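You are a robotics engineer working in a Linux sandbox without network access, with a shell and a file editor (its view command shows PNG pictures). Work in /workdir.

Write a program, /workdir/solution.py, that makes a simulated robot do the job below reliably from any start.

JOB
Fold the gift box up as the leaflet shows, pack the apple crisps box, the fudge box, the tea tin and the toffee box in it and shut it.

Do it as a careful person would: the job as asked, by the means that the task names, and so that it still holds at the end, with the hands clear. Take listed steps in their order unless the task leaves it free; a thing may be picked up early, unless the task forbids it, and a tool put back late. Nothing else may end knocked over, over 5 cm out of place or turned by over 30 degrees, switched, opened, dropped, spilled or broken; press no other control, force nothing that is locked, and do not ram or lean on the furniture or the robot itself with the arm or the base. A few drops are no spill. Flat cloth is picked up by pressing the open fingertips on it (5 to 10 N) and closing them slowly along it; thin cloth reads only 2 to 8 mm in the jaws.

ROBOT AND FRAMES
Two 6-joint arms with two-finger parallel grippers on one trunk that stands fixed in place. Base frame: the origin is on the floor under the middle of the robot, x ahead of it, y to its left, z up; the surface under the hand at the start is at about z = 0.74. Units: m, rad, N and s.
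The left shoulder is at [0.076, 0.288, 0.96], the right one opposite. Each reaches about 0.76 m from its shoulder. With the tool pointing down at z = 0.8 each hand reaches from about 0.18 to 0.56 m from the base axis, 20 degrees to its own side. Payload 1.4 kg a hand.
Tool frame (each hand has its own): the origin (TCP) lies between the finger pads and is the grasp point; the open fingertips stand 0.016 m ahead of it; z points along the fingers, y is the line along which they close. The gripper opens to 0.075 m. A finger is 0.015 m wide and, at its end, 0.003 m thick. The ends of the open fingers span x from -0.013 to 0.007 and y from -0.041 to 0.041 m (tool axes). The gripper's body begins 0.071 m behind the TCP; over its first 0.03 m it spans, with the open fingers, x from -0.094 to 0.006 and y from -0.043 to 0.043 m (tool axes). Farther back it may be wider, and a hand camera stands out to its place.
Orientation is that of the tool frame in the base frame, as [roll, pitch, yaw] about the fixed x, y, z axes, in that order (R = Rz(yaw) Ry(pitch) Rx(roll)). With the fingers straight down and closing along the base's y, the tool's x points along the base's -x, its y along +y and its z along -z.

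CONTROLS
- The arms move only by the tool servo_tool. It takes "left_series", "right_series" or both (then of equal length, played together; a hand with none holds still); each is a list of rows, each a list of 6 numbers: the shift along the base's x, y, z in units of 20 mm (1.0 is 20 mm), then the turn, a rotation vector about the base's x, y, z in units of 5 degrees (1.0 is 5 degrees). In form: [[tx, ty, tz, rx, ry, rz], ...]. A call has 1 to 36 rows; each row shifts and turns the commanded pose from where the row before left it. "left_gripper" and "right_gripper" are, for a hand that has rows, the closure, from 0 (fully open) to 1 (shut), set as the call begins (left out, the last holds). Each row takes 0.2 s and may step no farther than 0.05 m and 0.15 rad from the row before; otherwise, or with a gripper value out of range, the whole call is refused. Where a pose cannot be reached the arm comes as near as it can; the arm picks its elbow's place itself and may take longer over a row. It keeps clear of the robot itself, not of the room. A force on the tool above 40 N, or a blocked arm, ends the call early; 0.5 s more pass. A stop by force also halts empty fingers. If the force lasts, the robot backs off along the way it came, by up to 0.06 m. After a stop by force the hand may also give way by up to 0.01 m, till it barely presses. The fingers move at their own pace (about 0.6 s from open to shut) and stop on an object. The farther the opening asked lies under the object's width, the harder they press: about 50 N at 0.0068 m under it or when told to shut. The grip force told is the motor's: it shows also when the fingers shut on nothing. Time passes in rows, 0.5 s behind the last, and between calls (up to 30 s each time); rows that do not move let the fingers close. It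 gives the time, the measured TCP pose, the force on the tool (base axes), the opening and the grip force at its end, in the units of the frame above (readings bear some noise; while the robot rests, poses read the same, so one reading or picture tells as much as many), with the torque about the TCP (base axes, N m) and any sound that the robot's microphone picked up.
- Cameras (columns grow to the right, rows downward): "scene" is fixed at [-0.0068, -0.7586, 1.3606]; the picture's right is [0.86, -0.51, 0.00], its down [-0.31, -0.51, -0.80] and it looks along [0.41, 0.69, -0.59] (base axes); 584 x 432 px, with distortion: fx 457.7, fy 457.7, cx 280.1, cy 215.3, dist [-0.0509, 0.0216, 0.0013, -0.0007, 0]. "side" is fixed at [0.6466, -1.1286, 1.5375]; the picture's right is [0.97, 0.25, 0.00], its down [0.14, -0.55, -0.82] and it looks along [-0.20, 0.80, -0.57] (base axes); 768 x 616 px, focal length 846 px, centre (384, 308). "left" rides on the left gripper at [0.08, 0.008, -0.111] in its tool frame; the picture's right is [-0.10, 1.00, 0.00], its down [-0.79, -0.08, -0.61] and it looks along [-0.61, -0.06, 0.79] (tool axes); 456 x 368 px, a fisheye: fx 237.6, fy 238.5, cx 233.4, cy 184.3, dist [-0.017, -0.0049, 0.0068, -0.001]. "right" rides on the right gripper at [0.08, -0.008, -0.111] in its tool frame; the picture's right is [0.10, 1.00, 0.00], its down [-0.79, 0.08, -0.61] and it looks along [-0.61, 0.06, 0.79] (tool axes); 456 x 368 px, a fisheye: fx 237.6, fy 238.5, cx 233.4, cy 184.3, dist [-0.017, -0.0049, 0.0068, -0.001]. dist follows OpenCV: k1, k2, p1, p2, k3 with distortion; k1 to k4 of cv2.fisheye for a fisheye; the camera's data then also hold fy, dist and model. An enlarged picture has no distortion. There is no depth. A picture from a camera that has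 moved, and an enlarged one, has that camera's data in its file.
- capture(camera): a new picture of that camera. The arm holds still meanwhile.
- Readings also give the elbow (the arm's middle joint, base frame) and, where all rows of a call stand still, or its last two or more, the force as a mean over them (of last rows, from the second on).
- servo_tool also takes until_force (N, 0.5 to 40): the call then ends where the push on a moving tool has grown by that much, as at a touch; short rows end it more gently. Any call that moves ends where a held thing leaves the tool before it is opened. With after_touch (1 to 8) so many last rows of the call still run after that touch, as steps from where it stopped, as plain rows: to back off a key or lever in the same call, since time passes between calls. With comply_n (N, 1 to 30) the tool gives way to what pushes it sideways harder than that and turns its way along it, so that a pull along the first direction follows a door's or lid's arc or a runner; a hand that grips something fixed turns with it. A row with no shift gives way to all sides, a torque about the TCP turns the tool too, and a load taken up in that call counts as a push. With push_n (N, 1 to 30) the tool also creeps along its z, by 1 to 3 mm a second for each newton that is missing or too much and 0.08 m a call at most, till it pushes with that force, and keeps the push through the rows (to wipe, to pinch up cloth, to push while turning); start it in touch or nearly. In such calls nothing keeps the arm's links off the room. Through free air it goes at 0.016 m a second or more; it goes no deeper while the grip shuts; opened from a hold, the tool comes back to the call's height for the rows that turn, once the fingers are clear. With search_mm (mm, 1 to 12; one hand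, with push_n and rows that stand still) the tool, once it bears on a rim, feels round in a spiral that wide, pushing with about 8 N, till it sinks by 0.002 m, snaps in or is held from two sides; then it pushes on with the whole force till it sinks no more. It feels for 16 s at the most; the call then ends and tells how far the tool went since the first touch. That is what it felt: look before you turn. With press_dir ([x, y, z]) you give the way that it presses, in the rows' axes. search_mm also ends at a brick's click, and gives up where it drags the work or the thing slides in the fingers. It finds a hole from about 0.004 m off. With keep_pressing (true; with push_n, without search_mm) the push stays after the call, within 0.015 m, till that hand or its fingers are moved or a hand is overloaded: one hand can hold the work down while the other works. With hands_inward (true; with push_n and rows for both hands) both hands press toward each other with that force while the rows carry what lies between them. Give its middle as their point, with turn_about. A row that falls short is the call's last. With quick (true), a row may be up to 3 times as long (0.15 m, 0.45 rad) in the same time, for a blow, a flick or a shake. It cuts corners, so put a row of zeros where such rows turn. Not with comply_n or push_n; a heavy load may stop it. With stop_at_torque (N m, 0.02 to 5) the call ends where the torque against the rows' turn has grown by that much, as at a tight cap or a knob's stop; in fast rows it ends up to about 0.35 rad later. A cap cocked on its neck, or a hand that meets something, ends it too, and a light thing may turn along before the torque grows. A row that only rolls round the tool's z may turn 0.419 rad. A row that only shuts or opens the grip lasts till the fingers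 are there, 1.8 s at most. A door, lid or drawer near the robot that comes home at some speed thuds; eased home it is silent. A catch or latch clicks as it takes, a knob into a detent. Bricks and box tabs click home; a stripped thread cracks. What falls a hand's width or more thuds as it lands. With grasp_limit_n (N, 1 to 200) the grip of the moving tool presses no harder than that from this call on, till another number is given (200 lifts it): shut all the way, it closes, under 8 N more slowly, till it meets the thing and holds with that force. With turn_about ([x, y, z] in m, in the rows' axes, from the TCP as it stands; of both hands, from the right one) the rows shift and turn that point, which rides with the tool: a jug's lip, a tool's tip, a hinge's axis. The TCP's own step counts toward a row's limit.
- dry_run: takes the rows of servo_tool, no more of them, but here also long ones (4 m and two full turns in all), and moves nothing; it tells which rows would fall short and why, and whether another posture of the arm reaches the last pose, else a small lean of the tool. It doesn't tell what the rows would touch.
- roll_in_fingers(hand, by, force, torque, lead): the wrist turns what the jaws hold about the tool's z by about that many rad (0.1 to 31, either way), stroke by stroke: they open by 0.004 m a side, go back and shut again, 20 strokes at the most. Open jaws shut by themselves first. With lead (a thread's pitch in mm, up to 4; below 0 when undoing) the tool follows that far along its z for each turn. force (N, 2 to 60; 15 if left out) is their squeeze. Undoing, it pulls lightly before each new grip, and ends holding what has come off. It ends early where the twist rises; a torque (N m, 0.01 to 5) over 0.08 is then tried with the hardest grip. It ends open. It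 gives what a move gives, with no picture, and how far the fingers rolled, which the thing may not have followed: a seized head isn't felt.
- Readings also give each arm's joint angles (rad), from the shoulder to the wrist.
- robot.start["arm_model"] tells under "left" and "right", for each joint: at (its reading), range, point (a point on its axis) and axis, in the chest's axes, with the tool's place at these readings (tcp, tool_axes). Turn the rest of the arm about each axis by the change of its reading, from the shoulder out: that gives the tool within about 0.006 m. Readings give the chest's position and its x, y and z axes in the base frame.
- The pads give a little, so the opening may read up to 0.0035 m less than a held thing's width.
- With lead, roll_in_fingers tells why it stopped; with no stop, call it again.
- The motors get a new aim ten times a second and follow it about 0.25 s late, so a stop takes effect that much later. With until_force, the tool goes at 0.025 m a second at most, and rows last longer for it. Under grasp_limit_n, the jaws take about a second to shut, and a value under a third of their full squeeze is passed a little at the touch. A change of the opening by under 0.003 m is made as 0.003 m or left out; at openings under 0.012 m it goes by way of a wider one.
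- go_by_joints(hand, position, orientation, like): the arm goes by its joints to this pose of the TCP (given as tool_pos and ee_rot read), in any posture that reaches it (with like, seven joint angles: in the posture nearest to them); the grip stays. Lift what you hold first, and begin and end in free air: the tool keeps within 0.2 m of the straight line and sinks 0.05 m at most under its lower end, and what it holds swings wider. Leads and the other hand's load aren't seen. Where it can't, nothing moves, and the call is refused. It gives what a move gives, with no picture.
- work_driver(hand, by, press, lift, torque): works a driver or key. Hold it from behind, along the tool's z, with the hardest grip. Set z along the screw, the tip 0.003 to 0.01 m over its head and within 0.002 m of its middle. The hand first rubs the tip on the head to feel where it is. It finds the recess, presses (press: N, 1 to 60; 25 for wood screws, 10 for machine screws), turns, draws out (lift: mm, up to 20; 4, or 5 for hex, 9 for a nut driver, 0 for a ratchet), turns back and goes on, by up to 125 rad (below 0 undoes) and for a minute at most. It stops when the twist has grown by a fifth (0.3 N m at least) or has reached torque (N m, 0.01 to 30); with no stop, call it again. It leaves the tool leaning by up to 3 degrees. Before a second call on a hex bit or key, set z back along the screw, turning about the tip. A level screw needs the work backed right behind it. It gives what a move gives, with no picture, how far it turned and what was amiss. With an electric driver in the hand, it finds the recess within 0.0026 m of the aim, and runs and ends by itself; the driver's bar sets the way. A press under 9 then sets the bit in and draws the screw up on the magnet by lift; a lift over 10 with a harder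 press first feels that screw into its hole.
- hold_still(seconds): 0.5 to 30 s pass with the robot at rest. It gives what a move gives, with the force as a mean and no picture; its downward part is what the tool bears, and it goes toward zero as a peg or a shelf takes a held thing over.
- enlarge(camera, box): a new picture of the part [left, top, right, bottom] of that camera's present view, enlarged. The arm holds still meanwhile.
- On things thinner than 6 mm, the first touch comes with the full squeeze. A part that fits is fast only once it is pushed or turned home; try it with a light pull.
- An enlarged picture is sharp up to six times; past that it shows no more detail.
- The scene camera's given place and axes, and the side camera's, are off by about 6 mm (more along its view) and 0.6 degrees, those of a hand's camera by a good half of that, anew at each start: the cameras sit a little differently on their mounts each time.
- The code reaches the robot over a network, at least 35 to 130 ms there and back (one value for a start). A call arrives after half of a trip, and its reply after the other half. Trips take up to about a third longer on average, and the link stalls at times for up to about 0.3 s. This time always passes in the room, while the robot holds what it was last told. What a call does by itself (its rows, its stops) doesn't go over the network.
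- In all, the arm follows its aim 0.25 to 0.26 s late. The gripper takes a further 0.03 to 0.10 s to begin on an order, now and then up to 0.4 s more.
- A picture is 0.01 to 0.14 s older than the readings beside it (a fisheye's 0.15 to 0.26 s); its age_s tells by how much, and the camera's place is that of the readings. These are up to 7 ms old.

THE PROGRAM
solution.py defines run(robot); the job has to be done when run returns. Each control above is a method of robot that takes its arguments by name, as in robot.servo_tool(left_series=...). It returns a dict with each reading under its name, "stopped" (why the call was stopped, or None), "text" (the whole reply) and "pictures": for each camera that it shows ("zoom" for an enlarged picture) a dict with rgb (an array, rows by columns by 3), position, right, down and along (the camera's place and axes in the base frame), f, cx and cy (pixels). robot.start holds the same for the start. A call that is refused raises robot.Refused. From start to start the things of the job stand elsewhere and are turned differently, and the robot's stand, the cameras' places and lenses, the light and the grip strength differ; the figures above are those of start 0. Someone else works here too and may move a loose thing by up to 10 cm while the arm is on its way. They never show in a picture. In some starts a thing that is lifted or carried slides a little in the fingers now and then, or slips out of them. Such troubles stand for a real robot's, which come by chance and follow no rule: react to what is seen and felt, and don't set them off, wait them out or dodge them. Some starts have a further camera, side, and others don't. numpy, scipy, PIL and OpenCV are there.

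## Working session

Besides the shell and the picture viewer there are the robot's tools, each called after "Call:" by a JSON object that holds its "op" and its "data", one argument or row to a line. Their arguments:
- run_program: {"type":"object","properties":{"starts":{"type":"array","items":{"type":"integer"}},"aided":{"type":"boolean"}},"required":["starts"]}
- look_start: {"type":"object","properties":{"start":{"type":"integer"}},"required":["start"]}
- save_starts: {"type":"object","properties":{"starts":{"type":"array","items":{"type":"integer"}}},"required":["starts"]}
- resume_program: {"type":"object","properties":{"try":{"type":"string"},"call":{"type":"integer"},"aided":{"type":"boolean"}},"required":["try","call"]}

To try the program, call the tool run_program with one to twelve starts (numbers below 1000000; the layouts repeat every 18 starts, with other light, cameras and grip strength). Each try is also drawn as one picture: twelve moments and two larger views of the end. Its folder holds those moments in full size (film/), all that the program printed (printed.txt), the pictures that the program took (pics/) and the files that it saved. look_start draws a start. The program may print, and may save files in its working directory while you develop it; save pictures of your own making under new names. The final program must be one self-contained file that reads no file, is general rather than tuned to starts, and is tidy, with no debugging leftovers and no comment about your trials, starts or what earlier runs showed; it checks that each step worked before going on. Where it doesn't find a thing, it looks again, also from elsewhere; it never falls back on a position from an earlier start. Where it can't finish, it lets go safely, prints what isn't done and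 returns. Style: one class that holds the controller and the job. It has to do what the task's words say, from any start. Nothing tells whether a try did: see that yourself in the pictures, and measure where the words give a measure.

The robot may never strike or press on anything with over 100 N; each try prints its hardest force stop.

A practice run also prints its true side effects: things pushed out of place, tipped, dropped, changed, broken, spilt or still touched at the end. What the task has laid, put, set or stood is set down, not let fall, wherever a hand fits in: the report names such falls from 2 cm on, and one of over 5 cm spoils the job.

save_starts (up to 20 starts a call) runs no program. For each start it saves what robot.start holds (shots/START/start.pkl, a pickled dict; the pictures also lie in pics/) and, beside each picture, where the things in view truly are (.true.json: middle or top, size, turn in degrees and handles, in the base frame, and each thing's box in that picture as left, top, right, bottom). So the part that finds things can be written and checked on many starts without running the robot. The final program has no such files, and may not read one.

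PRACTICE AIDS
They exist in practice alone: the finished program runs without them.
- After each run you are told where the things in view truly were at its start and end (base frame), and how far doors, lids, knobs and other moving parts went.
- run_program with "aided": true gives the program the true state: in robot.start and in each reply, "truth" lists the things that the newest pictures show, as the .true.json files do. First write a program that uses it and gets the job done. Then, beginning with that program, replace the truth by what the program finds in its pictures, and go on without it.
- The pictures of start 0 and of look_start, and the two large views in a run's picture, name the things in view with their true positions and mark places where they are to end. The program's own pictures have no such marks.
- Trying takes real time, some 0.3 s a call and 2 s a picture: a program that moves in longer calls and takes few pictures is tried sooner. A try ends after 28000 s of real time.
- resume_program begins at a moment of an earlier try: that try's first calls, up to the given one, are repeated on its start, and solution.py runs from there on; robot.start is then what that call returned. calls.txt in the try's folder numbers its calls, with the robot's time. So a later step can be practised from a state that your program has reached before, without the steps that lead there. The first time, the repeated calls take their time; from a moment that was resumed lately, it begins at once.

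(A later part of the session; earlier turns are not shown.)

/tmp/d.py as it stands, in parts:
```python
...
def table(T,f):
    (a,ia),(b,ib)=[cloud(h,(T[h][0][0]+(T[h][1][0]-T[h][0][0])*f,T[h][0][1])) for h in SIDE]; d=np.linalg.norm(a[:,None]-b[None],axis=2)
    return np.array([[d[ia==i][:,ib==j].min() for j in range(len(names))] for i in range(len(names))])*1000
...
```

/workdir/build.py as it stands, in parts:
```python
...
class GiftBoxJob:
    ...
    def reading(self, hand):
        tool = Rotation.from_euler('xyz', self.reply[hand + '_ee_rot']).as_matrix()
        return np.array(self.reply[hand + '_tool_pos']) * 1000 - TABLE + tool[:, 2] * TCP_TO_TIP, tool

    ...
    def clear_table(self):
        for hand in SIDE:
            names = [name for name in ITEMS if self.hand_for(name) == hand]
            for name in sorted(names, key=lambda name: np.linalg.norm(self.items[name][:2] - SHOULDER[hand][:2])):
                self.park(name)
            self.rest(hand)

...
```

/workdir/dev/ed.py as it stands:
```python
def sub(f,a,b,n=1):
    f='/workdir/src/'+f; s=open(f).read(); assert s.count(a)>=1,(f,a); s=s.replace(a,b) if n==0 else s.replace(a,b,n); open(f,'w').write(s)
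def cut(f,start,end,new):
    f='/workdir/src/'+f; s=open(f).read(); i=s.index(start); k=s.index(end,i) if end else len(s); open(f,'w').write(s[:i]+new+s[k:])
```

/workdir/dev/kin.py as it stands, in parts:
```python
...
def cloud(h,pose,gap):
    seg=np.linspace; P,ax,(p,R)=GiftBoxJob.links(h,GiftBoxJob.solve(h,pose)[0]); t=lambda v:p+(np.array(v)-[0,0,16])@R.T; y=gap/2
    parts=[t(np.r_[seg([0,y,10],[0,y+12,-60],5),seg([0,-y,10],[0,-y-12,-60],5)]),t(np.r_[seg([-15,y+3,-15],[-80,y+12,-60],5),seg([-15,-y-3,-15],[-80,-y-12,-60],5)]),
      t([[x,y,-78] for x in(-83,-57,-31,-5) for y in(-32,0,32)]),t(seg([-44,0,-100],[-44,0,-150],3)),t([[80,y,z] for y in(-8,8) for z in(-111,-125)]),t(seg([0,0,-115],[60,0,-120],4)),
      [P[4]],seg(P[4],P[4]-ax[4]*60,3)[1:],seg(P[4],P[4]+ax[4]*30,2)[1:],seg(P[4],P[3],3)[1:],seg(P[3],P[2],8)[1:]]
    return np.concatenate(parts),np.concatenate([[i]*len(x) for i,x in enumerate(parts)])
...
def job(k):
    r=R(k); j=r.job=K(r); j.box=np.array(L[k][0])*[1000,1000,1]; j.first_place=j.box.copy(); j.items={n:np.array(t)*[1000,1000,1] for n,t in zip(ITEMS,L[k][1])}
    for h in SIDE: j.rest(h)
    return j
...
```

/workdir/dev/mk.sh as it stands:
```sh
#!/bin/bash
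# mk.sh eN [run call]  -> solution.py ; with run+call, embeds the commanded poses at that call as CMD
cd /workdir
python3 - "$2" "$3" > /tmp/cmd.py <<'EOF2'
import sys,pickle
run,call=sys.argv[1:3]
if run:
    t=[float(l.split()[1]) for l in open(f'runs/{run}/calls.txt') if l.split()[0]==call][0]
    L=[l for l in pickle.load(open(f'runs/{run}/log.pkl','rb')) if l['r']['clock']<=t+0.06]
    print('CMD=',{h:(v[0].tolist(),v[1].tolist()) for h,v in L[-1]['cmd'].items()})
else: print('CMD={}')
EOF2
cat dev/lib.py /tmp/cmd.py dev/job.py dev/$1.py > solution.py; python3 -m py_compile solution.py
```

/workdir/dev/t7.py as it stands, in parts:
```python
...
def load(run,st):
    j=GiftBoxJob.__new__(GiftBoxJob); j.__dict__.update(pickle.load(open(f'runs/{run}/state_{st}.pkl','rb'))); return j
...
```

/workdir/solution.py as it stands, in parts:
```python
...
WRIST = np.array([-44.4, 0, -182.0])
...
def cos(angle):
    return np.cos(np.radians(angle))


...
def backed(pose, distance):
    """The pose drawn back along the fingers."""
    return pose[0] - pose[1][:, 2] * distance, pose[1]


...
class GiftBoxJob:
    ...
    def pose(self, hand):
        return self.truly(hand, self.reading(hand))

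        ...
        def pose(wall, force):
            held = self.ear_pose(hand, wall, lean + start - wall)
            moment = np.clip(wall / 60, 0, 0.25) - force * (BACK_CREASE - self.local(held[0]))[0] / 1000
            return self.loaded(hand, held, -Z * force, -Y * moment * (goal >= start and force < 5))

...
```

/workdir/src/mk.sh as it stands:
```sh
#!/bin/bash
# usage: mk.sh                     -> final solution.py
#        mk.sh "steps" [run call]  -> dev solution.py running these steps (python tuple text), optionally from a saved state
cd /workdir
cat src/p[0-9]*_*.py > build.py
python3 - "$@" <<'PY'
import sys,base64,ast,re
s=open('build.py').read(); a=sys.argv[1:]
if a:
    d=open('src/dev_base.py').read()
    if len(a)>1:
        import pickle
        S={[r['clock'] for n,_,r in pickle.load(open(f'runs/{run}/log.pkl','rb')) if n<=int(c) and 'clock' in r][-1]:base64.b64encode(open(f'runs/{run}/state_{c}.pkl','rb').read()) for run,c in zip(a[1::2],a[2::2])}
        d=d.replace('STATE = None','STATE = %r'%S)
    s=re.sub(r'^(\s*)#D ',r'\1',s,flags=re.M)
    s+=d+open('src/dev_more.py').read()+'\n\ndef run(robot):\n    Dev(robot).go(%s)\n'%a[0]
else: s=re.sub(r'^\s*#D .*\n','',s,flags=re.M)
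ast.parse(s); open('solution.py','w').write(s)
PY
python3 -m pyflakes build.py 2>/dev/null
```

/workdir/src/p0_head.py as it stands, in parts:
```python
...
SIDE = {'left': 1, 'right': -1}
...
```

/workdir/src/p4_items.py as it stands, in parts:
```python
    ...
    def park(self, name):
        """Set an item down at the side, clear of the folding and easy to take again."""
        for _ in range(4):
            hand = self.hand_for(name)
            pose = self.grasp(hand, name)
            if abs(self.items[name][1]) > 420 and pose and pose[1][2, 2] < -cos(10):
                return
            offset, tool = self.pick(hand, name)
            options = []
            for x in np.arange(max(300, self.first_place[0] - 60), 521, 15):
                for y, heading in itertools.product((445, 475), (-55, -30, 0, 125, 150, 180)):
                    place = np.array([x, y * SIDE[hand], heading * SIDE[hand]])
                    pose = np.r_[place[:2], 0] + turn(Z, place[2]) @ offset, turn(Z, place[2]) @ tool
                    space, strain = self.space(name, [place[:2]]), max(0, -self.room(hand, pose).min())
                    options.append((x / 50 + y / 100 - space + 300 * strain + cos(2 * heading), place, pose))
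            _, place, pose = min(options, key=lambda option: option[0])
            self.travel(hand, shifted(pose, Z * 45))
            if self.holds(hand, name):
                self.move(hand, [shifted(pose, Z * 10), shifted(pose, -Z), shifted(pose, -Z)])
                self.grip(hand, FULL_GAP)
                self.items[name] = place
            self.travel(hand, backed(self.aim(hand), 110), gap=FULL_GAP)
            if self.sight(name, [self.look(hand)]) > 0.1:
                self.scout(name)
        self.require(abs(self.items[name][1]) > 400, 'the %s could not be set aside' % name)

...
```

```bash
cd /workdir && python3 - <<'EOF'
import pickle,glob,re
for d in sorted(glob.glob('runs/099_*')+glob.glob('runs/100_*')+glob.glob('runs/101_*')):
    try: L=pickle.load(open(d+'/log.pkl','rb'))
    except Exception: continue
    out=[(n,l) for n,_,r in L for l in r['text'].split('\n') if 'leant' in l]
    if out: print(d,[(n,l.replace('leant on something, up to','')) for n,l in out][:8])
EOF
for d in runs/101_start*; do echo "## $d"; grep -E "walls upright|outer up|rolled|latched|squeezed" $d/printed.txt | sed -E 's/ \| err.*gaps/ gaps/; s/(lid|llw|rlw|tf)=[-0-9]+ ?//g' | cut -c1-130 | head -6; done
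```

```text
runs/101_start9 [(125, 'the left forearm  5 N')]
## runs/101_start0
  [392] walls upright: lfe=89 lwt=42 rbe=90 rfe=90 row=41 rwt=40 gaps 22.0 2.4
  [403] outer up: lbe=90 lfe=89 liw=7 low=84 lwt=71 rbe=90 rfe=89 row=41 rwt=40 gaps 42.0 2.8
  [408] rolled: lbe=90 lfe=90 liw=76 low=88 lwt=78 rbe=89 rfe=89 row=41 rwt=40 gaps 30.0 2.8
  [411] squeezed: lbe=90 lfe=90 liw=110 low=90 lwt=70 rbe=89 rfe=89 row=41 rwt=40 gaps 9.2 2.8
  [428] latched 2: lbe=90 lfe=90 liw=97 low=90 lwt=82 rbe=90 rfe=89 row=40 rwt=40 gaps 30.0 12.4
  [444] outer up: lbe=90 lfe=90 liw=98 low=90 lwt=82 rbe=90 rfe=90 riw=4 row=90 rwt=66 gaps 8.4 42.0
## runs/101_start1
  [401] walls upright: lfe=89 lwt=37 rbe=89 rfe=88 row=42 rwt=37 gaps 22.1 2.2
  [412] outer up: lbe=89 lfe=89 liw=9 low=84 lwt=65 rbe=89 rfe=89 row=42 rwt=37 gaps 41.9 2.2
  [417] rolled: lbe=90 lfe=90 liw=81 low=88 lwt=75 rbe=89 rfe=89 row=42 rwt=37 gaps 29.3 2.2
  [420] squeezed: lbe=90 lfe=90 liw=111 low=90 lwt=70 rbe=89 rfe=89 row=42 rwt=37 gaps 8.8 2.2
  [437] latched 2: lbe=90 lfe=90 liw=94 low=90 lwt=85 rbe=89 rfe=89 row=39 rwt=37 gaps 30.1 13.3
  [453] outer up: lbe=90 lfe=90 liw=95 low=90 lwt=85 rbe=90 rfe=90 riw=4 row=90 rwt=64 gaps 8.5 42.0
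## runs/101_start10
  [433] walls upright: lfe=89 lwt=41 rbe=90 rfe=90 row=42 rwt=38 gaps 21.9 2.4
  [444] outer up: lbe=91 lfe=89 liw=8 low=82 lwt=69 rbe=90 rfe=89 row=42 rwt=38 gaps 42.0 2.4
  [449] rolled: lbe=90 lfe=90 liw=86 low=88 lwt=67 rbe=89 rfe=89 row=42 rwt=38 gaps 29.1 2.4
  [452] squeezed: lbe=90 lfe=90 liw=111 low=90 lwt=69 rbe=89 rfe=89 row=42 rwt=38 gaps 8.7 2.4
  [476] squeezed: lbe=90 lfe=90 liw=110 low=90 lwt=70 rbe=89 rfe=88 row=39 rwt=38 gaps 8.7 2.4
  [500] latched 0: lbe=90 lfe=90 liw=108 low=90 lwt=70 rbe=88 rfe=88 row=39 rwt=38 gaps 29.7 2.1
## runs/101_start13
## runs/101_start14
  [400] walls upright: lfe=89 lwt=40 rbe=90 rfe=90 row=42 rwt=41 gaps 22.0 2.1
  [411] outer up: lbe=90 lfe=89 liw=9 low=84 lwt=68 rbe=90 rfe=90 row=42 rwt=41 gaps 42.0 2.4
  [416] rolled: lbe=90 lfe=90 liw=80 low=88 lwt=75 rbe=90 rfe=89 row=42 rwt=41 gaps 30.8 2.4
  [420] squeezed: lbe=90 lfe=90 liw=111 low=90 lwt=69 rbe=90 rfe=89 row=42 rwt=41 gaps 8.8 2.1
  [435] latched 2: lbe=90 lfe=90 liw=94 low=90 lwt=85 rbe=90 rfe=90 row=41 rwt=41 gaps 29.4 13.3
  [451] outer up: lbe=90 lfe=90 liw=95 low=90 lwt=85 rbe=90 rfe=90 riw=4 row=90 rwt=68 gaps 8.8 41.6
## runs/101_start17
  [386] walls upright: lfe=88 lwt=40 rbe=88 rfe=88 row=40 rwt=42 gaps 22.1 2.2
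  [397] outer up: lbe=90 lfe=90 liw=4 low=90 lwt=64 rbe=89 rfe=88 row=40 rwt=42 gaps 41.7 2.2
  [402] rolled: lbe=90 lfe=90 liw=80 low=89 lwt=71 rbe=89 rfe=88 row=40 rwt=42 gaps 30.6 2.2
  [405] squeezed: lbe=90 lfe=90 liw=110 low=90 lwt=69 rbe=88 rfe=88 row=40 rwt=42 gaps 9.5 2.2
  [422] latched 2: lbe=90 lfe=90 liw=95 low=90 lwt=84 rbe=89 rfe=89 row=37 rwt=42 gaps 30.3 13.2
  [438] outer up: lbe=90 lfe=90 liw=96 low=90 lwt=84 rbe=90 rfe=90 riw=4 row=90 rwt=68 gaps 8.5 42.0
## runs/101_start3
  [469] walls upright: lfe=89 lwt=41 rbe=90 rfe=90 row=42 rwt=37 gaps 22.0 2.2
  [480] outer up: lbe=91 lfe=89 liw=8 low=83 lwt=70 rbe=90 rfe=90 row=41 rwt=37 gaps 41.8 2.5
  [485] rolled: lbe=90 lfe=90 liw=72 low=88 lwt=79 rbe=90 rfe=89 row=41 rwt=37 gaps 29.8 2.5
  [489] squeezed: lbe=90 lfe=90 liw=111 low=90 lwt=69 rbe=90 rfe=90 row=41 rwt=37 gaps 9.0 2.5
  [508] latched 2: lbe=90 lfe=90 liw=98 low=90 lwt=82 rbe=90 rfe=90 row=40 rwt=36 gaps 30.1 13.3
  [524] outer up: lbe=90 lfe=90 liw=99 low=90 lwt=82 rbe=90 rfe=90 riw=4 row=90 rwt=64 gaps 8.7 42.5
## runs/101_start4
  [426] walls upright: lfe=90 lwt=38 rbe=89 rfe=89 row=42 rwt=38 gaps 22.1 2.5
  [437] outer up: lbe=89 lfe=90 liw=8 low=85 lwt=66 rbe=89 rfe=88 row=42 rwt=38 gaps 41.7 2.8
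  [442] rolled: lbe=90 lfe=90 liw=70 low=88 lwt=84 rbe=88 rfe=88 row=42 rwt=38 gaps 29.7 2.8
  [446] squeezed: lbe=90 lfe=90 liw=111 low=90 lwt=69 rbe=88 rfe=88 row=42 rwt=38 gaps 8.7 2.8
  [459] latched 2: lbe=90 lfe=90 liw=95 low=90 lwt=84 rbe=88 rfe=88 row=41 rwt=38 gaps 30.5 12.6
  [475] outer up: lbe=90 lfe=90 liw=96 low=90 lwt=84 rbe=90 rfe=90 riw=4 row=90 rwt=60 gaps 8.4 42.0
## runs/101_start5
  [410] walls upright: lfe=89 lwt=40 rbe=90 rfe=90 row=42 rwt=40 gaps 22.1 2.6
  [421] outer up: lbe=90 lfe=89 liw=8 low=84 lwt=69 rbe=89 rfe=89 row=42 rwt=40 gaps 41.9 2.6
  [426] rolled: lbe=90 lfe=90 liw=57 low=89 lwt=98 rbe=89 rfe=89 row=42 rwt=40 gaps 29.8 2.6
  [431] squeezed: lbe=90 lfe=90 liw=111 low=90 lwt=69 rbe=89 rfe=88 row=42 rwt=40 gaps 9.3 2.6
  [444] latched 2: lbe=90 lfe=90 liw=90 low=90 lwt=89 rbe=89 rfe=89 row=41 rwt=40 gaps 30.4 12.5
  [460] outer up: lbe=90 lfe=90 liw=91 low=90 lwt=89 rbe=90 rfe=90 riw=4 row=90 rwt=67 gaps 8.6 41.9
## runs/101_start7
  [385] walls upright: lfe=90 lwt=39 rbe=91 rfe=58 row=21 rwt=41 gaps 22.1 1.9
  [396] outer up: lbe=90 lfe=90 liw=9 low=85 lwt=65 rbe=90 rfe=58 row=21 rwt=41 gaps 41.8 2.2
  [401] rolled: lbe=90 lfe=92 liw=95 low=90 lwt=55 rbe=89 rfe=57 row=20 rwt=41 gaps 29.2 2.2
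  [404] squeezed: lbe=90 lfe=90 liw=119 low=90 lwt=61 rbe=89 rfe=57 row=17 rwt=41 gaps 8.6 2.2
  [428] squeezed: lbe=90 lfe=90 liw=111 low=90 lwt=69 rbe=88 rfe=57 row=15 rwt=40 gaps 8.9 2.2
  [445] latched 2: lbe=90 lfe=90 liw=95 low=90 lwt=84 rbe=89 rfe=57 row=10 rwt=40 gaps 30.2 13.0
## runs/101_start8
  [405] walls upright: lfe=89 lwt=39 rbe=89 rfe=89 row=42 rwt=42 gaps 22.0 2.1
  [416] outer up: lbe=90 lfe=90 liw=7 low=88 lwt=64 rbe=89 rfe=89 row=42 rwt=42 gaps 41.6 2.4
  [431] outer up: lbe=90 lfe=90 liw=9 low=90 lwt=60 rbe=90 rfe=89 row=42 rwt=42 gaps 41.6 2.4
  [436] rolled: lbe=90 lfe=90 liw=72 low=88 lwt=79 rbe=90 rfe=89 row=42 rwt=42 gaps 30.8 2.4
  [440] squeezed: lbe=90 lfe=90 liw=111 low=90 lwt=69 rbe=90 rfe=89 row=42 rwt=42 gaps 8.8 2.4
  [464] squeezed: lbe=90 lfe=90 liw=111 low=90 lwt=69 rbe=92 rfe=91 row=41 rwt=42 gaps 8.8 2.1
## runs/101_start9
  [433] walls upright: lfe=89 lwt=36 rbe=90 rfe=89 row=42 rwt=41 gaps 22.1 2.1
  [444] outer up: lbe=90 lfe=90 liw=5 low=90 lwt=65 rbe=89 rfe=89 row=42 rwt=41 gaps 42.0 2.1
  [449] rolled: lbe=90 lfe=90 liw=81 low=90 lwt=70 rbe=89 rfe=89 row=42 rwt=41 gaps 30.7 2.3
  [452] squeezed: lbe=90 lfe=90 liw=111 low=90 lwt=69 rbe=89 rfe=88 row=42 rwt=41 gaps 8.8 2.3
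  [475] latched 2: lbe=90 lfe=90 liw=98 low=90 lwt=81 rbe=89 rfe=89 row=40 rwt=41 gaps 30.2 13.2
  [491] outer up: lbe=90 lfe=90 liw=100 low=90 lwt=80 rbe=90 rfe=90 riw=4 row=90 rwt=69 gaps 8.4 41.8
```

```bash
cd /workdir && sed -n 1,120p src/p1_arm.py; sed -n 1,42p src/p3_survey.py; grep -n "def approach" -B8 -A32 src/p*.py | cut -d- -f3- | cut -c1-130
```

```text
class GiftBoxJob:
    """The controller of the two arms and the job that it does."""

    def __init__(self, robot):
        self.robot = robot
        self.reply = robot.start
        self.errors = {hand: np.zeros(18) for hand in SIDE}
        self.scene_error = np.zeros(6)
        self.command = {hand: self.reading(hand) for hand in SIDE}
        self.adrift = set(SIDE)
        self.clicks = 0
        self.box = np.zeros(3)
        self.first_place = np.zeros(3)
        self.folds = {}
        self.items = {}
        self.ears = {}
        self.anchor = None

    # ---------------------------------------------------------------- kinematics

    @staticmethod
    def links(hand, joints):
        """The joints' places and axes, and the pose of the tool."""
        heading = spin(Z * joints[0])
        shoulder = SHOULDER[hand] + heading[:, 0] * 20
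        elbow = shoulder + heading @ spin(Y * joints[1])[:, 2] * UPPER_ARM
        pitch = elbow + heading @ spin(Y * joints[1:3].sum())[:, 2] * FOREARM
        pitched = heading @ spin(Y * joints[1:4].sum())
        wrist = pitch + pitched[:, 2] * WRIST_LINK
        tool = pitched @ spin(X * joints[4]) @ spin(Z * joints[5])
        places = np.array([SHOULDER[hand], shoulder, elbow, pitch, wrist, wrist])
        axes = np.array([Z, heading[:, 1], heading[:, 1], heading[:, 1], pitched[:, 0], tool[:, 2]])
        return places, axes, (wrist - tool @ WRIST, tool)

    @staticmethod
    def solve(hand, pose):
        """The joint angles of a pose, and by how much the arm could stretch farther."""
        wrist = pose[0] + pose[1] @ WRIST - SHOULDER[hand]
        heading = np.arctan2(wrist[1], wrist[0])
        tool = spin(-Z * heading) @ pose[1]
        yaw = -np.arcsin(np.clip(tool[1, 2], -1, 1))
        pitch = np.arctan2(tool[0, 2], tool[2, 2]) % (2 * np.pi)
        rest = (spin(Y * pitch) @ spin(X * yaw)).T @ tool
        out = np.hypot(*wrist[:2]) - 20 - WRIST_LINK * np.sin(pitch)
        up = wrist[2] - WRIST_LINK * np.cos(pitch)
        bend = (out ** 2 + up ** 2 - UPPER_ARM ** 2 - FOREARM ** 2) / (2 * UPPER_ARM * FOREARM)
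        elbow = np.arccos(np.clip(bend, -1, 1))
        shoulder = np.arctan2(out, up) - np.arctan2(FOREARM * np.sin(elbow), UPPER_ARM + FOREARM * np.cos(elbow))
        joints = [heading, shoulder, elbow, pitch - shoulder - elbow, yaw, np.arctan2(rest[1, 0], rest[0, 0])]
        return np.array(joints), UPPER_ARM + FOREARM - np.hypot(out, up)

    def truly(self, hand, reading, errors=None):
        """Where the tool is when the motors read this pose."""
        errors = self.errors[hand] if errors is None else errors
        tip, tool = self.links(hand, self.solve(hand, reading)[0] + errors[:6])[2]
        base = spin(errors[9:12])
        return SHOULDER[hand] + base @ (tip - SHOULDER[hand]) + errors[6:9], base @ tool

    def motors(self, hand, pose):
        """What the motors read when the tool truly has this pose, and the stretch that is left."""
        errors = self.errors[hand]
        base = spin(errors[9:12]).T
        tip = SHOULDER[hand] + base @ (pose[0] - errors[6:9] - SHOULDER[hand])
        joints, stretch = self.solve(hand, (tip, base @ pose[1]))
        return joints - errors[:6], stretch

    def room(self, hand, pose):
        """Margins to the joints' ends, the full stretch and the robot's stand; below zero is too near."""
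        joints, stretch = self.motors(hand, pose)
        tip, tool = self.links(hand, joints)[2]
        hull = tip + HULL @ tool.T
        plate = np.maximum(hull[:, 0] - 195, hull[:, 2] - 120)
        column = np.linalg.norm((hull - SHOULDER[hand])[:, :2], axis=1) - 85
        ends = np.r_[joints - JOINT_LOW, JOINT_HIGH - joints] - 0.04
        return np.r_[ends, (stretch - 5) / 150, plate / 150, column / 150]

    def reachable(self, hand, pose):
        """The pose, leant about the fingertips by as little as the arm needs."""
        tip, tool = pose
        for _ in range(30):
            margins = self.room(hand, (tip, tool))
            short = margins < 0
            if not short.any():
                break
            slopes = np.array([(self.room(hand, (tip, spin(axis * 0.01) @ tool)) - margins)[short] / 0.01
                               for axis in (X, Y, Z)]).T
            lean = np.linalg.solve(slopes.T @ slopes + 0.02 * np.eye(3), slopes.T @ (0.004 - margins[short]))
            tool = spin(lean * min(1, 0.05 / (np.linalg.norm(lean) + 1e-9))) @ tool
        return tip, tool

    # ---------------------------------------------------------------- poses in the box's frame

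    def axes(self):
        return turn(Z, self.box[2])

    def world(self, point):
        return np.r_[self.box[:2], 0] + self.axes() @ np.asarray(point, float)

    def local(self, point):
        return self.axes().T @ (point - np.r_[self.box[:2], 0])

    def at(self, point, orientation, part=(0, 0, 0)):
        """The pose that puts a part of the hand on a point of the box's frame."""
        tool = self.axes() @ orientation
        return self.world(point) - tool @ np.asarray(part, float), tool

    def hinged(self, pose, point, axis, angle):
        """The pose swung about a line of the box's frame."""
        centre, swing = self.world(point), turn(self.axes() @ axis, angle)
        return centre + swing @ (pose[0] - centre), swing @ pose[1]

    def loaded(self, hand, pose, force, moment=(0, 0, 0), part=(0, 0, 0)):
        """The command at which the soft arm, held at the pose, exerts this force and moment."""
        pose = self.reachable(hand, pose)
        joints = self.solve(hand, pose)[0]
        places, axes, _ = self.links(hand, joints)
        levers = (pose[0] + pose[1] @ np.asarray(part, float) - places) / 1000
        torques = np.cross(axes, levers) @ self.axes() @ force + axes @ self.axes() @ moment
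        return self.links(hand, joints + torques / JOINT_STIFFNESS)[2]


    # ---------------------------------------------------------------- getting about and looking round

    @staticmethod
    def raised(pose, height):
        """The pose, lifted till all of the hand is above that height."""
        return shifted(pose, Z * max(0, height - (pose[0] + HULL @ pose[1].T)[:, 2].min()))

    def approach(self, hand, pose, gap=None, height=90):
        """Go up, across above the height, and down to a pose in free air."""
        self.travel(hand, self.raised(self.aim(hand), height), self.raised(pose, height), pose, gap=gap)

    def rest(self, hand, height=90):
        self.approach(hand, (np.array([310, 370 * SIDE[hand], 190.0]), tilt()), height=height)

    def survey(self):
        """Find the blank, calibrate both arms and the cameras against it, and find the items."""
        views = [self.view(*shot) for shot in self.robot.start['pictures'].items()]
        self.box = self.search(views, np.arange(-48, 49, 3))
        for hand in SIDE:
            self.rest(hand)
        for _ in range(3):
            views = []
            for hand, side in SIDE.items():
                for body, back, left, height, u in CALIBRATION_POSES:
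                    tool = tilt(body * side, back, left * side)
                    target = np.clip(self.world([u, 0, 0]), [0, -80, 0], [440, 80, 0])
                    tip = np.maximum(target + tool[:, 2] * height / tool[2, 2], [270, -np.inf, 0])
                    self.travel(hand, (tip, tool), gap=FULL_GAP)
                    views.append(self.look(hand))
                self.rest(hand)
            views = [view for view in views + [self.look('scene')] if self.resect(view)]
            if len(views) > 18 and np.percentile(self.adjust(views), 85) < 4.5:
                break
            self.box = self.search([self.look(camera) for camera in ('scene', *SIDE)], np.arange(-60, 61, 3))
        else:
            raise RuntimeError('the blank was not found')
        self.first_place = self.box.copy()
        for name in ITEMS:
            if self.sight(name, views) > 0.1:
                self.scout(name)


    # ---------------------------------------------------------------- getting about and looking round

    @staticmethod
    def raised(pose, height):
        """The pose, lifted till all of the hand is above that height."""
        return shifted(pose, Z * max(0, height - (pose[0] + HULL @ pose[1].T)[:, 2].min()))

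src/p3_survey.py:9:    def approach(self, hand, pose, gap=None, height=90):
        """Go up, across above the height, and down to a pose in free air."""
        self.travel(hand, self.raised(self.aim(hand), height), self.raised(pose, height), pose, gap=gap)

    def rest(self, hand, height=90):
        self.approach(hand, (np.array([310, 370 * SIDE[hand], 190.0]), tilt()), height=height)

    def survey(self):
        """Find the blank, calibrate both arms and the cameras against it, and find the items."""
        views = [self.view(*shot) for shot in self.robot.start['pictures'].items()]
        self.box = self.search(views, np.arange(-48, 49, 3))
        for hand in SIDE:
            self.rest(hand)
        for _ in range(3):
            views = []
            for hand, side in SIDE.items():
                for body, back, left, height, u in CALIBRATION_POSES:
                    tool = tilt(body * side, back, left * side)
                    target = np.clip(self.world([u, 0, 0]), [0, -80, 0], [440, 80, 0])
                    tip = np.maximum(target + tool[:, 2] * height / tool[2, 2], [270, -np.inf, 0])
                    self.travel(hand, (tip, tool), gap=FULL_GAP)
                    views.append(self.look(hand))
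                self.rest(hand)
            views = [view for view in views + [self.look('scene')] if self.resect(view)]
            if len(views) > 18 and np.percentile(self.adjust(views), 85) < 4.5:
                break
            self.box = self.search([self.look(camera) for camera in ('scene', *SIDE)], np.arange(-60, 61, 3))
        else:
            raise RuntimeError('the blank was not found')
        self.first_place = self.box.copy()
        for name in ITEMS:
            if self.sight(name, views) > 0.1:
                self.scout(name)
```

```bash
cd /workdir && for s in 10 8; do echo "## $s"; awk '/walls upright/{f=1} /tray/{f=0} f' runs/101_start$s/printed.txt | sed -E 's/ \| err ([-0-9. ]*) tilt.*gaps/ e \1 g/; s/(lid|llw|rlw|tf|lfe|lbe|rfe|rbe)=[-0-9]+ ?//g; s/ +/ /g' | grep -v "fit \|funnel" | cut -c1-110 | head -75; done; for d in runs/101_start*; do echo -n "$d: "; grep -E "pressed|latched" $d/printed.txt | awk '{printf "%s ", ($2=="pressed"?$3:"L"$3)}' | tr -d ':'; echo; done
```

```text
## 10
 [433] walls upright: lwt=41 row=42 rwt=38 e -3 0 -0.7 g 21.9 2.4
 [444] outer up: liw=8 low=82 lwt=69 row=42 rwt=38 e 0 1 -1.4 g 42.0 2.4
 [449] rolled: liw=86 low=88 lwt=67 row=42 rwt=38 e 1 2 -1.4 g 29.1 2.4
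 [452] squeezed: liw=111 low=90 lwt=69 row=42 rwt=38 e 0 2 -1.4 g 8.7 2.4
 at l tip [ 22.7 101.4 29.3] F [-0.9 2.2 0.8] gap 8.7
 [457] eased: liw=111 low=90 lwt=69 row=42 rwt=38 e 0 2 -1.4 g 9.0 13.2
 at l tip [-41.6 101.1 69.6] F [-1.3 1.5 9.2] gap 9.0
 holder r tip [ 3.8 -100.5 20.6] F [-0.2 -0. -0.7] gap 13.2
 [459] pressed 14: liw=111 low=90 lwt=69 row=42 rwt=38 e 0 2 -1.4 g 9.0 13.2
 at l tip [-41.7 101.2 69.4] F [ 0.7 1.1 13.3] gap 9.0
 [461] pressed 19: liw=111 low=90 lwt=69 row=42 rwt=38 e 0 2 -1.4 g 9.0 13.2
 at l tip [-41.1 102.5 68.9] F [ 0.1 0.9 15.7] gap 9.0
 [463] pressed 22: liw=111 low=90 lwt=69 row=42 rwt=38 e 0 2 -1.4 g 9.0 13.2
 at l tip [-41.9 102.2 68.8] F [-0.8 0.1 17.9] gap 9.0
 [465] pressed 18: liw=107 low=90 lwt=70 row=40 rwt=38 e -1 1 -1.4 g 13.2 13.2
 at l tip [-42.2 100.6 68.9] F [-0.1 0.7 12.9] gap 13.2
 [467] pressed 18: liw=110 low=90 lwt=69 row=40 rwt=38 e -1 1 -1.4 g 9.9 13.2
 at l tip [-41.8 101. 68.8] F [-1.9 1.9 15.4] gap 9.9
 [469] pressed 22: liw=110 low=90 lwt=70 row=40 rwt=38 e -1 1 -1.4 g 9.0 13.2
 at l tip [-41.9 101.7 68.8] F [-1.7 1.3 15.7] gap 9.0
 [471] pressed 20: liw=107 low=90 lwt=70 row=39 rwt=38 e -1 1 -1.4 g 13.2 13.2
 at l tip [-42.2 100.8 68.4] F [-0.3 -0.7 16.3] gap 13.2
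 [476] squeezed: liw=110 low=90 lwt=70 row=39 rwt=38 e -3 5 -0.4 g 8.7 2.4
 at l tip [ 15.4 104.8 22.6] F [-2.1 3.2 0.5] gap 8.7
 [481] eased: liw=108 low=90 lwt=69 row=39 rwt=38 e -3 5 -0.4 g 12.3 13.2
 at l tip [-45.2 102.4 69.1] F [-1.8 2. 13.6] gap 12.3
 holder r tip [ 1.4 -98.2 20. ] F [-1.4 0.5 0. ] gap 13.2
 [483] pressed 14: liw=108 low=90 lwt=69 row=39 rwt=38 e -3 5 -0.4 g 11.4 13.2
 at l tip [-45.2 102.9 68.9] F [-2. 1.4 17.6] gap 11.4
 [485] pressed 19: liw=108 low=90 lwt=69 row=39 rwt=38 e -3 5 -0.4 g 11.4 13.2
 at l tip [-45.1 103.2 68.6] F [-1.7 2.4 20.4] gap 11.4
 [487] pressed 22: liw=109 low=90 lwt=69 row=39 rwt=38 e -3 5 -0.4 g 11.1 13.2
 at l tip [-44.9 103.8 68.5] F [-2.7 2.1 24. ] gap 11.1
 [489] pressed 18: liw=108 low=90 lwt=70 row=39 rwt=38 e -3 5 -0.4 g 14.1 13.2
 at l tip [-45.3 103.3 68.1] F [-1.8 1. 20.2] gap 14.1
 [491] pressed 18: liw=109 low=90 lwt=69 row=39 rwt=38 e -3 5 -0.4 g 10.8 13.2
 at l tip [-45.1 103.3 68.6] F [-2.3 3.6 20.2] gap 10.8
 [493] pressed 22: liw=109 low=90 lwt=69 row=39 rwt=38 e -2 5 -0.4 g 10.8 13.2
 at l tip [-45. 104.2 68.5] F [-2.4 2.1 23.8] gap 10.8
 [495] pressed 20: liw=108 low=90 lwt=70 row=39 rwt=38 e -2 5 -0.4 g 13.8 13.2
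 at l tip [-45.6 103.6 67.9] F [-1.3 0.8 21. ] gap 13.8
 [500] latched 0: liw=108 low=90 lwt=70 row=39 rwt=38 e -2 5 -0.4 g 29.7 2.1
 [512] outer up: liw=108 low=90 lwt=69 row=39 rwt=38 e 0 -0 -0.0 g 42.0 2.1
 [517] rolled: liw=92 low=88 lwt=63 row=39 rwt=38 e 0 -1 -1.0 g 29.1 2.4
 [520] squeezed: liw=110 low=90 lwt=70 row=39 rwt=38 e -1 -0 -0.0 g 8.7 2.1
 at l tip [18.3 99.7 26.1] F [-2.8 2.9 2.7] gap 8.7
 [525] eased: liw=109 low=90 lwt=71 row=39 rwt=38 e -1 -1 -0.0 g 9.0 13.2
 at l tip [-43.2 99.9 69.2] F [-1.7 0.5 9.7] gap 9.0
 holder r tip [ 1.6 -104.1 18.9] F [ 1. -0.1 -0.5] gap 13.2
 [527] pressed 14: liw=109 low=90 lwt=71 row=39 rwt=38 e -1 -1 -0.0 g 9.0 13.2
 at l tip [-43.2 100.4 69. ] F [-1.5 0.3 10.1] gap 9.0
 [529] pressed 19: liw=107 low=90 lwt=73 row=39 rwt=38 e -1 -1 -0.0 g 9.0 13.2
 at l tip [-43.5 100. 68.6] F [ 0.1 -0.1 14. ] gap 9.0
 [531] pressed 22: liw=104 low=90 lwt=76 row=39 rwt=38 e -1 -1 -0.0 g 9.3 13.2
 at l tip [-43.3 100.2 68.2] F [-0.9 0.5 14.2] gap 9.3
 [533] pressed 18: liw=99 low=90 lwt=80 row=38 rwt=38 e -2 -0 -1.0 g 13.2 13.2
 at l tip [-43.6 98.9 67.6] F [ 1. 0.4 12.4] gap 13.2
 [537] latched 2: liw=98 low=90 lwt=81 row=38 rwt=38 e -2 -0 -1.0 g 30.3 13.2
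 [553] outer up: liw=99 low=90 lwt=81 riw=4 row=90 rwt=65 e -0 1 0.3 g 8.7 42.0
 [558] rolled: liw=99 low=90 lwt=81 riw=53 row=90 rwt=98 e 1 1 0.3 g 8.7 29.4
 [562] squeezed: liw=99 low=90 lwt=81 riw=110 row=90 rwt=70 e 2 2 1.3 g 8.7 9.0
 at r tip [ 24. -98.8 31.6] F [-0.5 -0.1 6.1] gap 9.0
 [565] eased: liw=99 low=90 lwt=81 riw=110 row=90 rwt=70 e 2 2 1.3 g 8.7 9.6
 at r tip [ -42.2 -100.3 70. ] F [-1. -0.6 11.1] gap 9.6
 holder l tip [ -4.6 101.9 23.9] F [0.2 0.8 4.7] gap 8.7
 [567] pressed 14: liw=99 low=90 lwt=81 riw=109 row=90 rwt=71 e 2 2 1.3 g 8.7 9.0
 at r tip [ -42.4 -101. 69.4] F [-0.4 0.2 11.9] gap 9.0
 [569] pressed 19: liw=99 low=90 lwt=81 riw=105 row=90 rwt=75 e 2 2 1.3 g 8.7 9.0
 at r tip [ -42.6 -101. 68.7] F [-2.1 0.5 16. ] gap 9.0
 [571] pressed 22: liw=99 low=90 lwt=81 riw=100 row=90 rwt=80 e 2 2 1.3 g 8.7 9.0
 at r tip [ -42.8 -100.6 67.9] F [-1.9 -0. 19.9] gap 9.0
 [575] latched 2: liw=99 low=90 lwt=81 riw=92 row=90 rwt=88 e 2 2 1.3 g 8.7 30.0
## 8
 [405] walls upright: lwt=39 row=42 rwt=42 e -6 1 -0.4 g 22.0 2.1
 [416] outer up: liw=7 low=88 lwt=64 row=42 rwt=42 e -2 4 -1.0 g 41.6 2.4
 [431] outer up: liw=9 low=90 lwt=60 row=42 rwt=42 e -2 0 -0.2 g 41.6 2.4
 [436] rolled: liw=72 low=88 lwt=79 row=42 rwt=42 e -1 -1 -0.2 g 30.8 2.4
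 [440] squeezed: liw=111 low=90 lwt=69 row=42 rwt=42 e -2 -1 -0.2 g 8.8 2.4
 at l tip [26. 97.9 30.4] F [-2.4 2.9 1.3] gap 8.8
 [445] eased: liw=114 low=90 lwt=66 row=42 rwt=42 e -1 -1 -0.2 g 8.8 13.3
 at l tip [-40.1 100.1 69.9] F [-1.5 1.5 11.4] gap 8.8
 holder r tip [ 0.4 -100. 19.3] F [-1. 0.3 0.5] gap 13.3
 [447] pressed 14: liw=114 low=90 lwt=66 row=42 rwt=42 e -1 -1 -0.2 g 8.8 13.3
 at l tip [-40.6 99.9 69.6] F [-1.7 0.8 15.3] gap 8.8
 [449] pressed 19: liw=114 low=90 lwt=66 row=42 rwt=42 e -1 -1 -0.2 g 8.8 13.3
 at l tip [-40.4 100.4 68.9] F [-0.9 1.1 17.2] gap 8.8
 [451] pressed 22: liw=114 low=90 lwt=66 row=42 rwt=42 e -1 -1 -0.2 g 8.8 13.3
 at l tip [-41.3 100. 68.4] F [-0.9 0.9 21.9] gap 8.8
 [453] pressed 18: liw=108 low=90 lwt=70 row=41 rwt=42 e -1 0 -0.2 g 12.6 13.3
 at l tip [-41.5 98.7 68.3] F [-0.4 -0.8 15.2] gap 12.6
 [455] pressed 18: liw=109 low=90 lwt=69 row=41 rwt=42 e -1 0 -0.2 g 10.5 13.3
 at l tip [-41.1 98.8 68.7] F [-0.9 1.3 15.2] gap 10.5
 [457] pressed 22: liw=109 low=90 lwt=69 row=41 rwt=42 e -1 0 -0.2 g 10.5 13.3
 at l tip [-40.8 99.4 68.2] F [-2.2 1.3 20.5] gap 10.5
 [459] pressed 20: liw=108 low=90 lwt=70 row=41 rwt=42 e -1 0 -0.2 g 13.6 13.3
 at l tip [-41.3 98.5 67.5] F [-1.2 -1.1 18.8] gap 13.6
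 [464] squeezed: liw=111 low=90 lwt=69 row=41 rwt=42 e -2 2 -0.2 g 8.8 2.1
 at l tip [ 21.2 101.1 23.4] F [-3.7 3.4 2.8] gap 8.8
 [469] eased: liw=110 low=90 lwt=69 row=41 rwt=42 e -2 2 -0.2 g 10.1 12.9
 at l tip [-41.4 101.1 68.5] F [-2. 1.6 17. ] gap 10.1
 holder r tip [ -0.9 -95.9 18.8] F [-0.7 -1.2 0.7] gap 12.9
 [471] pressed 14: liw=110 low=90 lwt=69 row=41 rwt=42 e -2 2 -0.2 g 10.1 12.9
 at l tip [-41.5 101.4 68.2] F [-0.4 1.4 18.1] gap 10.1
 [473] pressed 19: liw=110 low=90 lwt=69 row=41 rwt=42 e -2 2 -0.2 g 10.1 12.9
 at l tip [-42. 100.6 67.6] F [-2.6 3.1 24.8] gap 10.1
 [475] pressed 22: liw=110 low=90 lwt=69 row=41 rwt=42 e -2 2 -0.2 g 9.8 12.9
 at l tip [-42.4 100.5 67.2] F [-2.1 1.8 25.9] gap 9.8
 [477] pressed 18: liw=109 low=90 lwt=70 row=41 rwt=42 e -1 2 -0.2 g 12.9 12.9
 at l tip [-42.4 100.6 67.1] F [-1. 0.7 21.7] gap 12.9
 [479] pressed 18: liw=109 low=90 lwt=71 row=40 rwt=42 e -1 1 -0.2 g 9.1 12.9
 at l tip [-41.6 101.3 67.4] F [-3.6 2.7 20.8] gap 9.1
 [481] pressed 22: liw=105 low=90 lwt=75 row=40 rwt=42 e -1 1 -0.2 g 9.1 12.9
 at l tip [-41.4 101.3 66.8] F [-2.4 1.8 24.2] gap 9.1
 [483] pressed 20: liw=96 low=90 lwt=85 row=40 rwt=42 e -1 2 -0.2 g 12.9 12.9
 at l tip [-42.2 100.7 65.3] F [-1.8 -1.6 21.2] gap 12.9
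 [487] latched 2: liw=92 low=90 lwt=88 row=40 rwt=42 e -5 3 -1.2 g 30.1 12.9
 [503] outer up: liw=93 low=90 lwt=88 riw=3 row=90 rwt=66 e -1 4 0.5 g 8.8 41.6
 [508] rolled: liw=93 low=90 lwt=88 riw=55 row=89 rwt=98 e -1 4 0.5 g 8.8 29.7
 [512] squeezed: liw=93 low=90 lwt=88 riw=110 row=90 rwt=69 e 0 5 1.5 g 8.8 9.5
 at r tip [ 23.1 -94.3 29.1] F [-3.2 -4.7 5. ] gap 9.5
 [515] eased: liw=93 low=90 lwt=88 riw=104 row=90 rwt=77 e 0 5 1.5 g 8.8 8.8
 at r tip [-42. -97.5 68.2] F [0.9 1.4 9. ] gap 8.8
 holder l tip [ -2.2 104.3 22.2] F [-1.4 -0.3 6.5] gap 8.8
 [517] pressed 14: liw=93 low=90 lwt=88 riw=103 row=90 rwt=77 e 0 5 1.5 g 8.8 8.8
 at r tip [-42.5 -97. 67.8] F [-1.6 -0.4 12. ] gap 8.8
 [519] pressed 19: liw=93 low=90 lwt=88 riw=103 row=90 rwt=78 e 0 5 1.5 g 8.8 8.8
 at r tip [-43. -97. 67.3] F [ 1.4 0.2 15.7] gap 8.8
 [521] pressed 22: liw=93 low=90 lwt=88 riw=102 row=90 rwt=78 e 0 5 1.5 g 8.8 8.8
 at r tip [-43.2 -97.2 67. ] F [-0.1 0.3 17. ] gap 8.8
 [523] pressed 18: liw=93 low=90 lwt=88 riw=90 row=90 rwt=90 e 0 4 1.5 g 8.8 12.6
 at r tip [-43.8 -95.5 65.4] F [-0.3 0.7 14.1] gap 12.6
 [527] latched 2: liw=93 low=90 lwt=88 riw=90 row=90 rwt=89 e 0 4 1.5 g 8.8 29.7
runs/101_start0: 14 19 22 18 L2 14 19 22 L2 
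runs/101_start1: 14 19 22 18 L2 14 L2 
runs/101_start10: 14 19 22 18 18 22 20 14 19 22 18 18 22 20 L0 14 19 22 18 L2 14 19 22 L2 
runs/101_start13: 
runs/101_start14: 14 19 22 L2 14 L2 
runs/101_start17: 14 19 22 18 L2 14 19 22 L2 
runs/101_start3: 14 19 22 18 18 L2 L2 
runs/101_start4: 14 19 L2 L2 
runs/101_start5: 14 19 L2 L2 
runs/101_start7: 14 19 22 18 18 22 20 14 19 22 18 L2 L0 L0 L0 L0 
runs/101_start8: 14 19 22 18 18 22 20 14 19 22 18 18 22 20 L2 14 19 22 18 L2 
runs/101_start9: 14 19 22 18 18 22 20 L2 14 19 L2 
```

```bash
cd /workdir && cat > dev/wide.py <<'EOF'
"""how far out to the sides the arms get while the table is cleared"""
import sys; sys.path[:0]=['/workdir','/workdir/dev']
from kin import *
from multiprocessing import Pool
def one(k):
    j=job(k); j.robot.lim,j.robot.lean=-99,999; far=[(0,'')]; st=j.robot.servo_tool; lean=[0]
    def servo(**a):
        l=j.leant[0]; r=st(**a); j.reply=r
        for h in SIDE:
            p,i=cloud(h,j.reading(h),70); far[0]=max(far[0],(round((abs(p[:,1])+RAD[i]).max()),h))
        if any(f.name=='park' for f in traceback.extract_stack()) and not any(f.name=='pick' for f in traceback.extract_stack()): lean[0]=max(lean[0],round(l))
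        return r
    j.robot.servo_tool=servo; j.clear_table()
    return k,far[0],'leant',lean[0],[np.round(v).astype(int).tolist() for v in j.items.values()]
with Pool(6) as p:
    for r in p.map(one,range(18)): print(*r)
EOF
grep -n "^WRIST\|^HULL" -A1 src/p0_head.py; timeout 500 python3 dev/wide.py | grep -v "^  "; ls runs/101_start10/state* runs/101_start8/state*; grep "^==" runs/101_start10/printed.txt runs/101_start8/printed.txt | grep prepare; python3 - <<'EOF'
import pickle
L=pickle.load(open('/workdir/runs/101_start10/log.pkl','rb'))
r=[r for n,_,r in L if n==452][0]
for t in r['truth']:
    if any(w in t['name'] for w in ('back wall','front wall','left back ear','left front ear')): print({k:v for k,v in t.items() if k not in('box',)})
EOF
```

```text
27:WRIST = np.array([-44.4, 0, -182.0])
28-PALM_EDGE = np.array([6, 0, -83.0])
29:HULL = np.array([[x, y * side, z] for side in (-1, 1) for x, y, z in
30-                 ((102, 26, -116), (102, 26, -156), (-95, 62, -76), (7, 62, -76), (0, 40, 0))])
0 (553, 'left') leant 0 [[300, 445, 125], [405, 445, -55], [338, -477, -158], [450, -445, 55]]
1 (532, 'right') leant 0 [[522, 425, -43], [300, 445, -55], [300, -445, -125], [405, -445, 55]]
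2 (610, 'right') leant 0 [[300, 445, -55], [405, 445, -55], [405, -445, 55], [300, -445, 55]]
3 (637, 'right') leant 0 [[449, 445, -55], [344, 445, -55], [344, -475, 55], [434, -475, 55]]
4 (651, 'right') leant 1 [[366, 445, -55], [471, 445, -55], [366, -445, 55], [471, -445, 55]]
5 (552, 'left') leant 0 [[300, 445, -55], [405, 445, -55], [420, -559, -13], [300, -445, -125]]
6 (560, 'right') leant 6 [[433, 445, -55], [328, 445, -55], [433, -445, 55], [328, -445, 55]]
7 (552, 'left') leant 0 [[315, 445, -5], [420, 445, -55], [300, -445, 55], [405, -445, 55]]
8 (553, 'left') leant 0 [[300, 445, -55], [405, 445, -55], [405, -445, 55], [300, -445, -125]]
9 (650, 'left') leant 0 [[381, 445, -55], [486, 445, -55], [486, -445, 55], [381, -445, 55]]
10 (631, 'right') leant 7 [[495, 445, -55], [390, 445, -55], [390, -445, 55], [495, -445, 55]]
11 (562, 'right') leant 0 [[300, 445, -55], [405, 445, -55], [402, -431, -115], [300, -475, -125]]
12 (532, 'right') leant 0 [[405, 445, -55], [300, 445, 125], [300, -445, -125], [405, -445, 55]]
13 (625, 'left') leant 0 [[448, 445, -55], [343, 445, -55], [448, -475, 55], [343, -445, 55]]
14 (560, 'right') leant 0 [[300, 445, 125], [405, 445, -55], [405, -445, 55], [300, -445, -125]]
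15 (631, 'left') leant 0 [[472, 445, -55], [367, 445, -55], [367, -445, 55], [472, -445, 55]]
16 (560, 'right') leant 0 [[405, 445, -55], [300, 445, 125], [405, -445, 55], [300, -445, 55]]
17 (532, 'right') leant 0 [[312, 455, -164], [420, 445, -55], [405, -445, 55], [300, -445, -125]]
runs/101_start10/state_177.pkl
runs/101_start10/state_235.pkl
runs/101_start10/state_281.pkl
runs/101_start10/state_316.pkl
runs/101_start10/state_340.pkl
runs/101_start10/state_414.pkl
runs/101_start10/state_580.pkl
runs/101_start10/state_706.pkl
runs/101_start10/state_764.pkl
runs/101_start10/state_81.pkl
runs/101_start8/state_169.pkl
runs/101_start8/state_224.pkl
runs/101_start8/state_254.pkl
runs/101_start8/state_290.pkl
runs/101_start8/state_314.pkl
runs/101_start8/state_387.pkl
runs/101_start8/state_532.pkl
runs/101_start8/state_658.pkl
runs/101_start8/state_719.pkl
runs/101_start8/state_81.pkl
runs/101_start10/printed.txt:== prepare_sides  call 414  t=774
runs/101_start8/printed.txt:== prepare_sides  call 387  t=700
{'name': 'gift box left back ear', 'centre': [0.441, 0.093, 0.771], 'handles': [[0.419, 0.093, 0.767]], 'moves': 'turns', 'axis': [-0.02, 0.0, 1.0], 'pivot': [0.468, 0.092, 0.774], 'now': 89.6, 'shut_open': [90.0, 0.0]}
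{'name': 'gift box left front ear', 'centre': [0.374, 0.094, 0.771], 'handles': [[0.396, 0.093, 0.767]], 'moves': 'turns', 'axis': [-0.02, 0.0, -1.0], 'pivot': [0.347, 0.094, 0.774], 'now': 89.6, 'shut_open': [90.0, 0.0]}
```

```bash
cd /workdir && python3 - <<'EOF'
import sys; sys.path[:0]=['/workdir/dev']
from ed import *
sub('p4_items.py','''                    options.append((x / 50 + y / 100 - space + 300 * strain + cos(2 * heading), place, pose))
''','''                    overhang = max(0, abs(backed(pose, 110)[0] + pose[1] @ WRIST)[1] - 520)
                    cost = x / 50 + y / 100 - space + 300 * strain + overhang / 4 + cos(2 * heading)
                    options.append((cost, place, pose))
''')
sub('p4_items.py','''        """Set an item down at the side, clear of the folding and easy to take again."""''','''        """Set an item down at the side, clear of the folding and easy to take again, with the wrist over the table."""''')
EOF
bash src/mk.sh; timeout 500 python3 dev/wide.py | grep -v "^  "; cp bak/solution_103.py solution.py
```

```text
0 (553, 'left') leant 0 [[300, 445, 125], [405, 445, -55], [338, -477, -158], [450, -445, 55]]
1 (532, 'right') leant 0 [[522, 425, -43], [300, 445, -55], [300, -445, -125], [405, -445, 55]]
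2 (610, 'right') leant 0 [[300, 445, -55], [405, 445, -55], [405, -445, 55], [300, -445, 55]]
3 (637, 'right') leant 6 [[449, 445, 125], [344, 445, -55], [344, -475, 55], [434, -475, 55]]
4 (600, 'right') leant 1 [[366, 445, -55], [471, 445, -55], [366, -445, 55], [471, -445, 30]]
5 (552, 'left') leant 0 [[300, 445, -55], [405, 445, -55], [420, -559, -13], [300, -445, -125]]
6 (560, 'right') leant 6 [[433, 445, -55], [328, 445, -55], [433, -445, 55], [328, -445, 55]]
7 (552, 'left') leant 0 [[315, 445, -5], [420, 445, -55], [300, -445, 55], [405, -445, 55]]
8 (553, 'left') leant 0 [[300, 445, -55], [405, 445, -55], [405, -445, 55], [300, -445, -125]]
9 (598, 'left') leant 0 [[381, 445, -55], [486, 445, -30], [486, -445, 55], [381, -445, 55]]
10 (571, 'left') leant 12 [[495, 445, -55], [390, 445, -55], [390, -445, 55], [495, -475, -125]]
11 (562, 'right') leant 0 [[300, 445, -55], [405, 445, -55], [402, -431, -115], [300, -475, -125]]
12 (532, 'right') leant 0 [[405, 445, -55], [300, 445, 125], [300, -445, -125], [405, -445, 55]]
13 (616, 'right') leant 0 [[448, 445, 125], [343, 445, -55], [448, -475, 55], [343, -445, 55]]
14 (560, 'right') leant 0 [[300, 445, 125], [405, 445, -55], [405, -445, 55], [300, -445, -125]]
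15 (586, 'left') leant 4 [[472, 475, 125], [367, 445, -55], [367, -445, 55], [472, -445, 55]]
16 (560, 'right') leant 0 [[405, 445, -55], [300, 445, 125], [405, -445, 55], [300, -445, 55]]
17 (532, 'right') leant 0 [[312, 455, -164], [420, 445, -55], [405, -445, 55], [300, -445, -125]]
```

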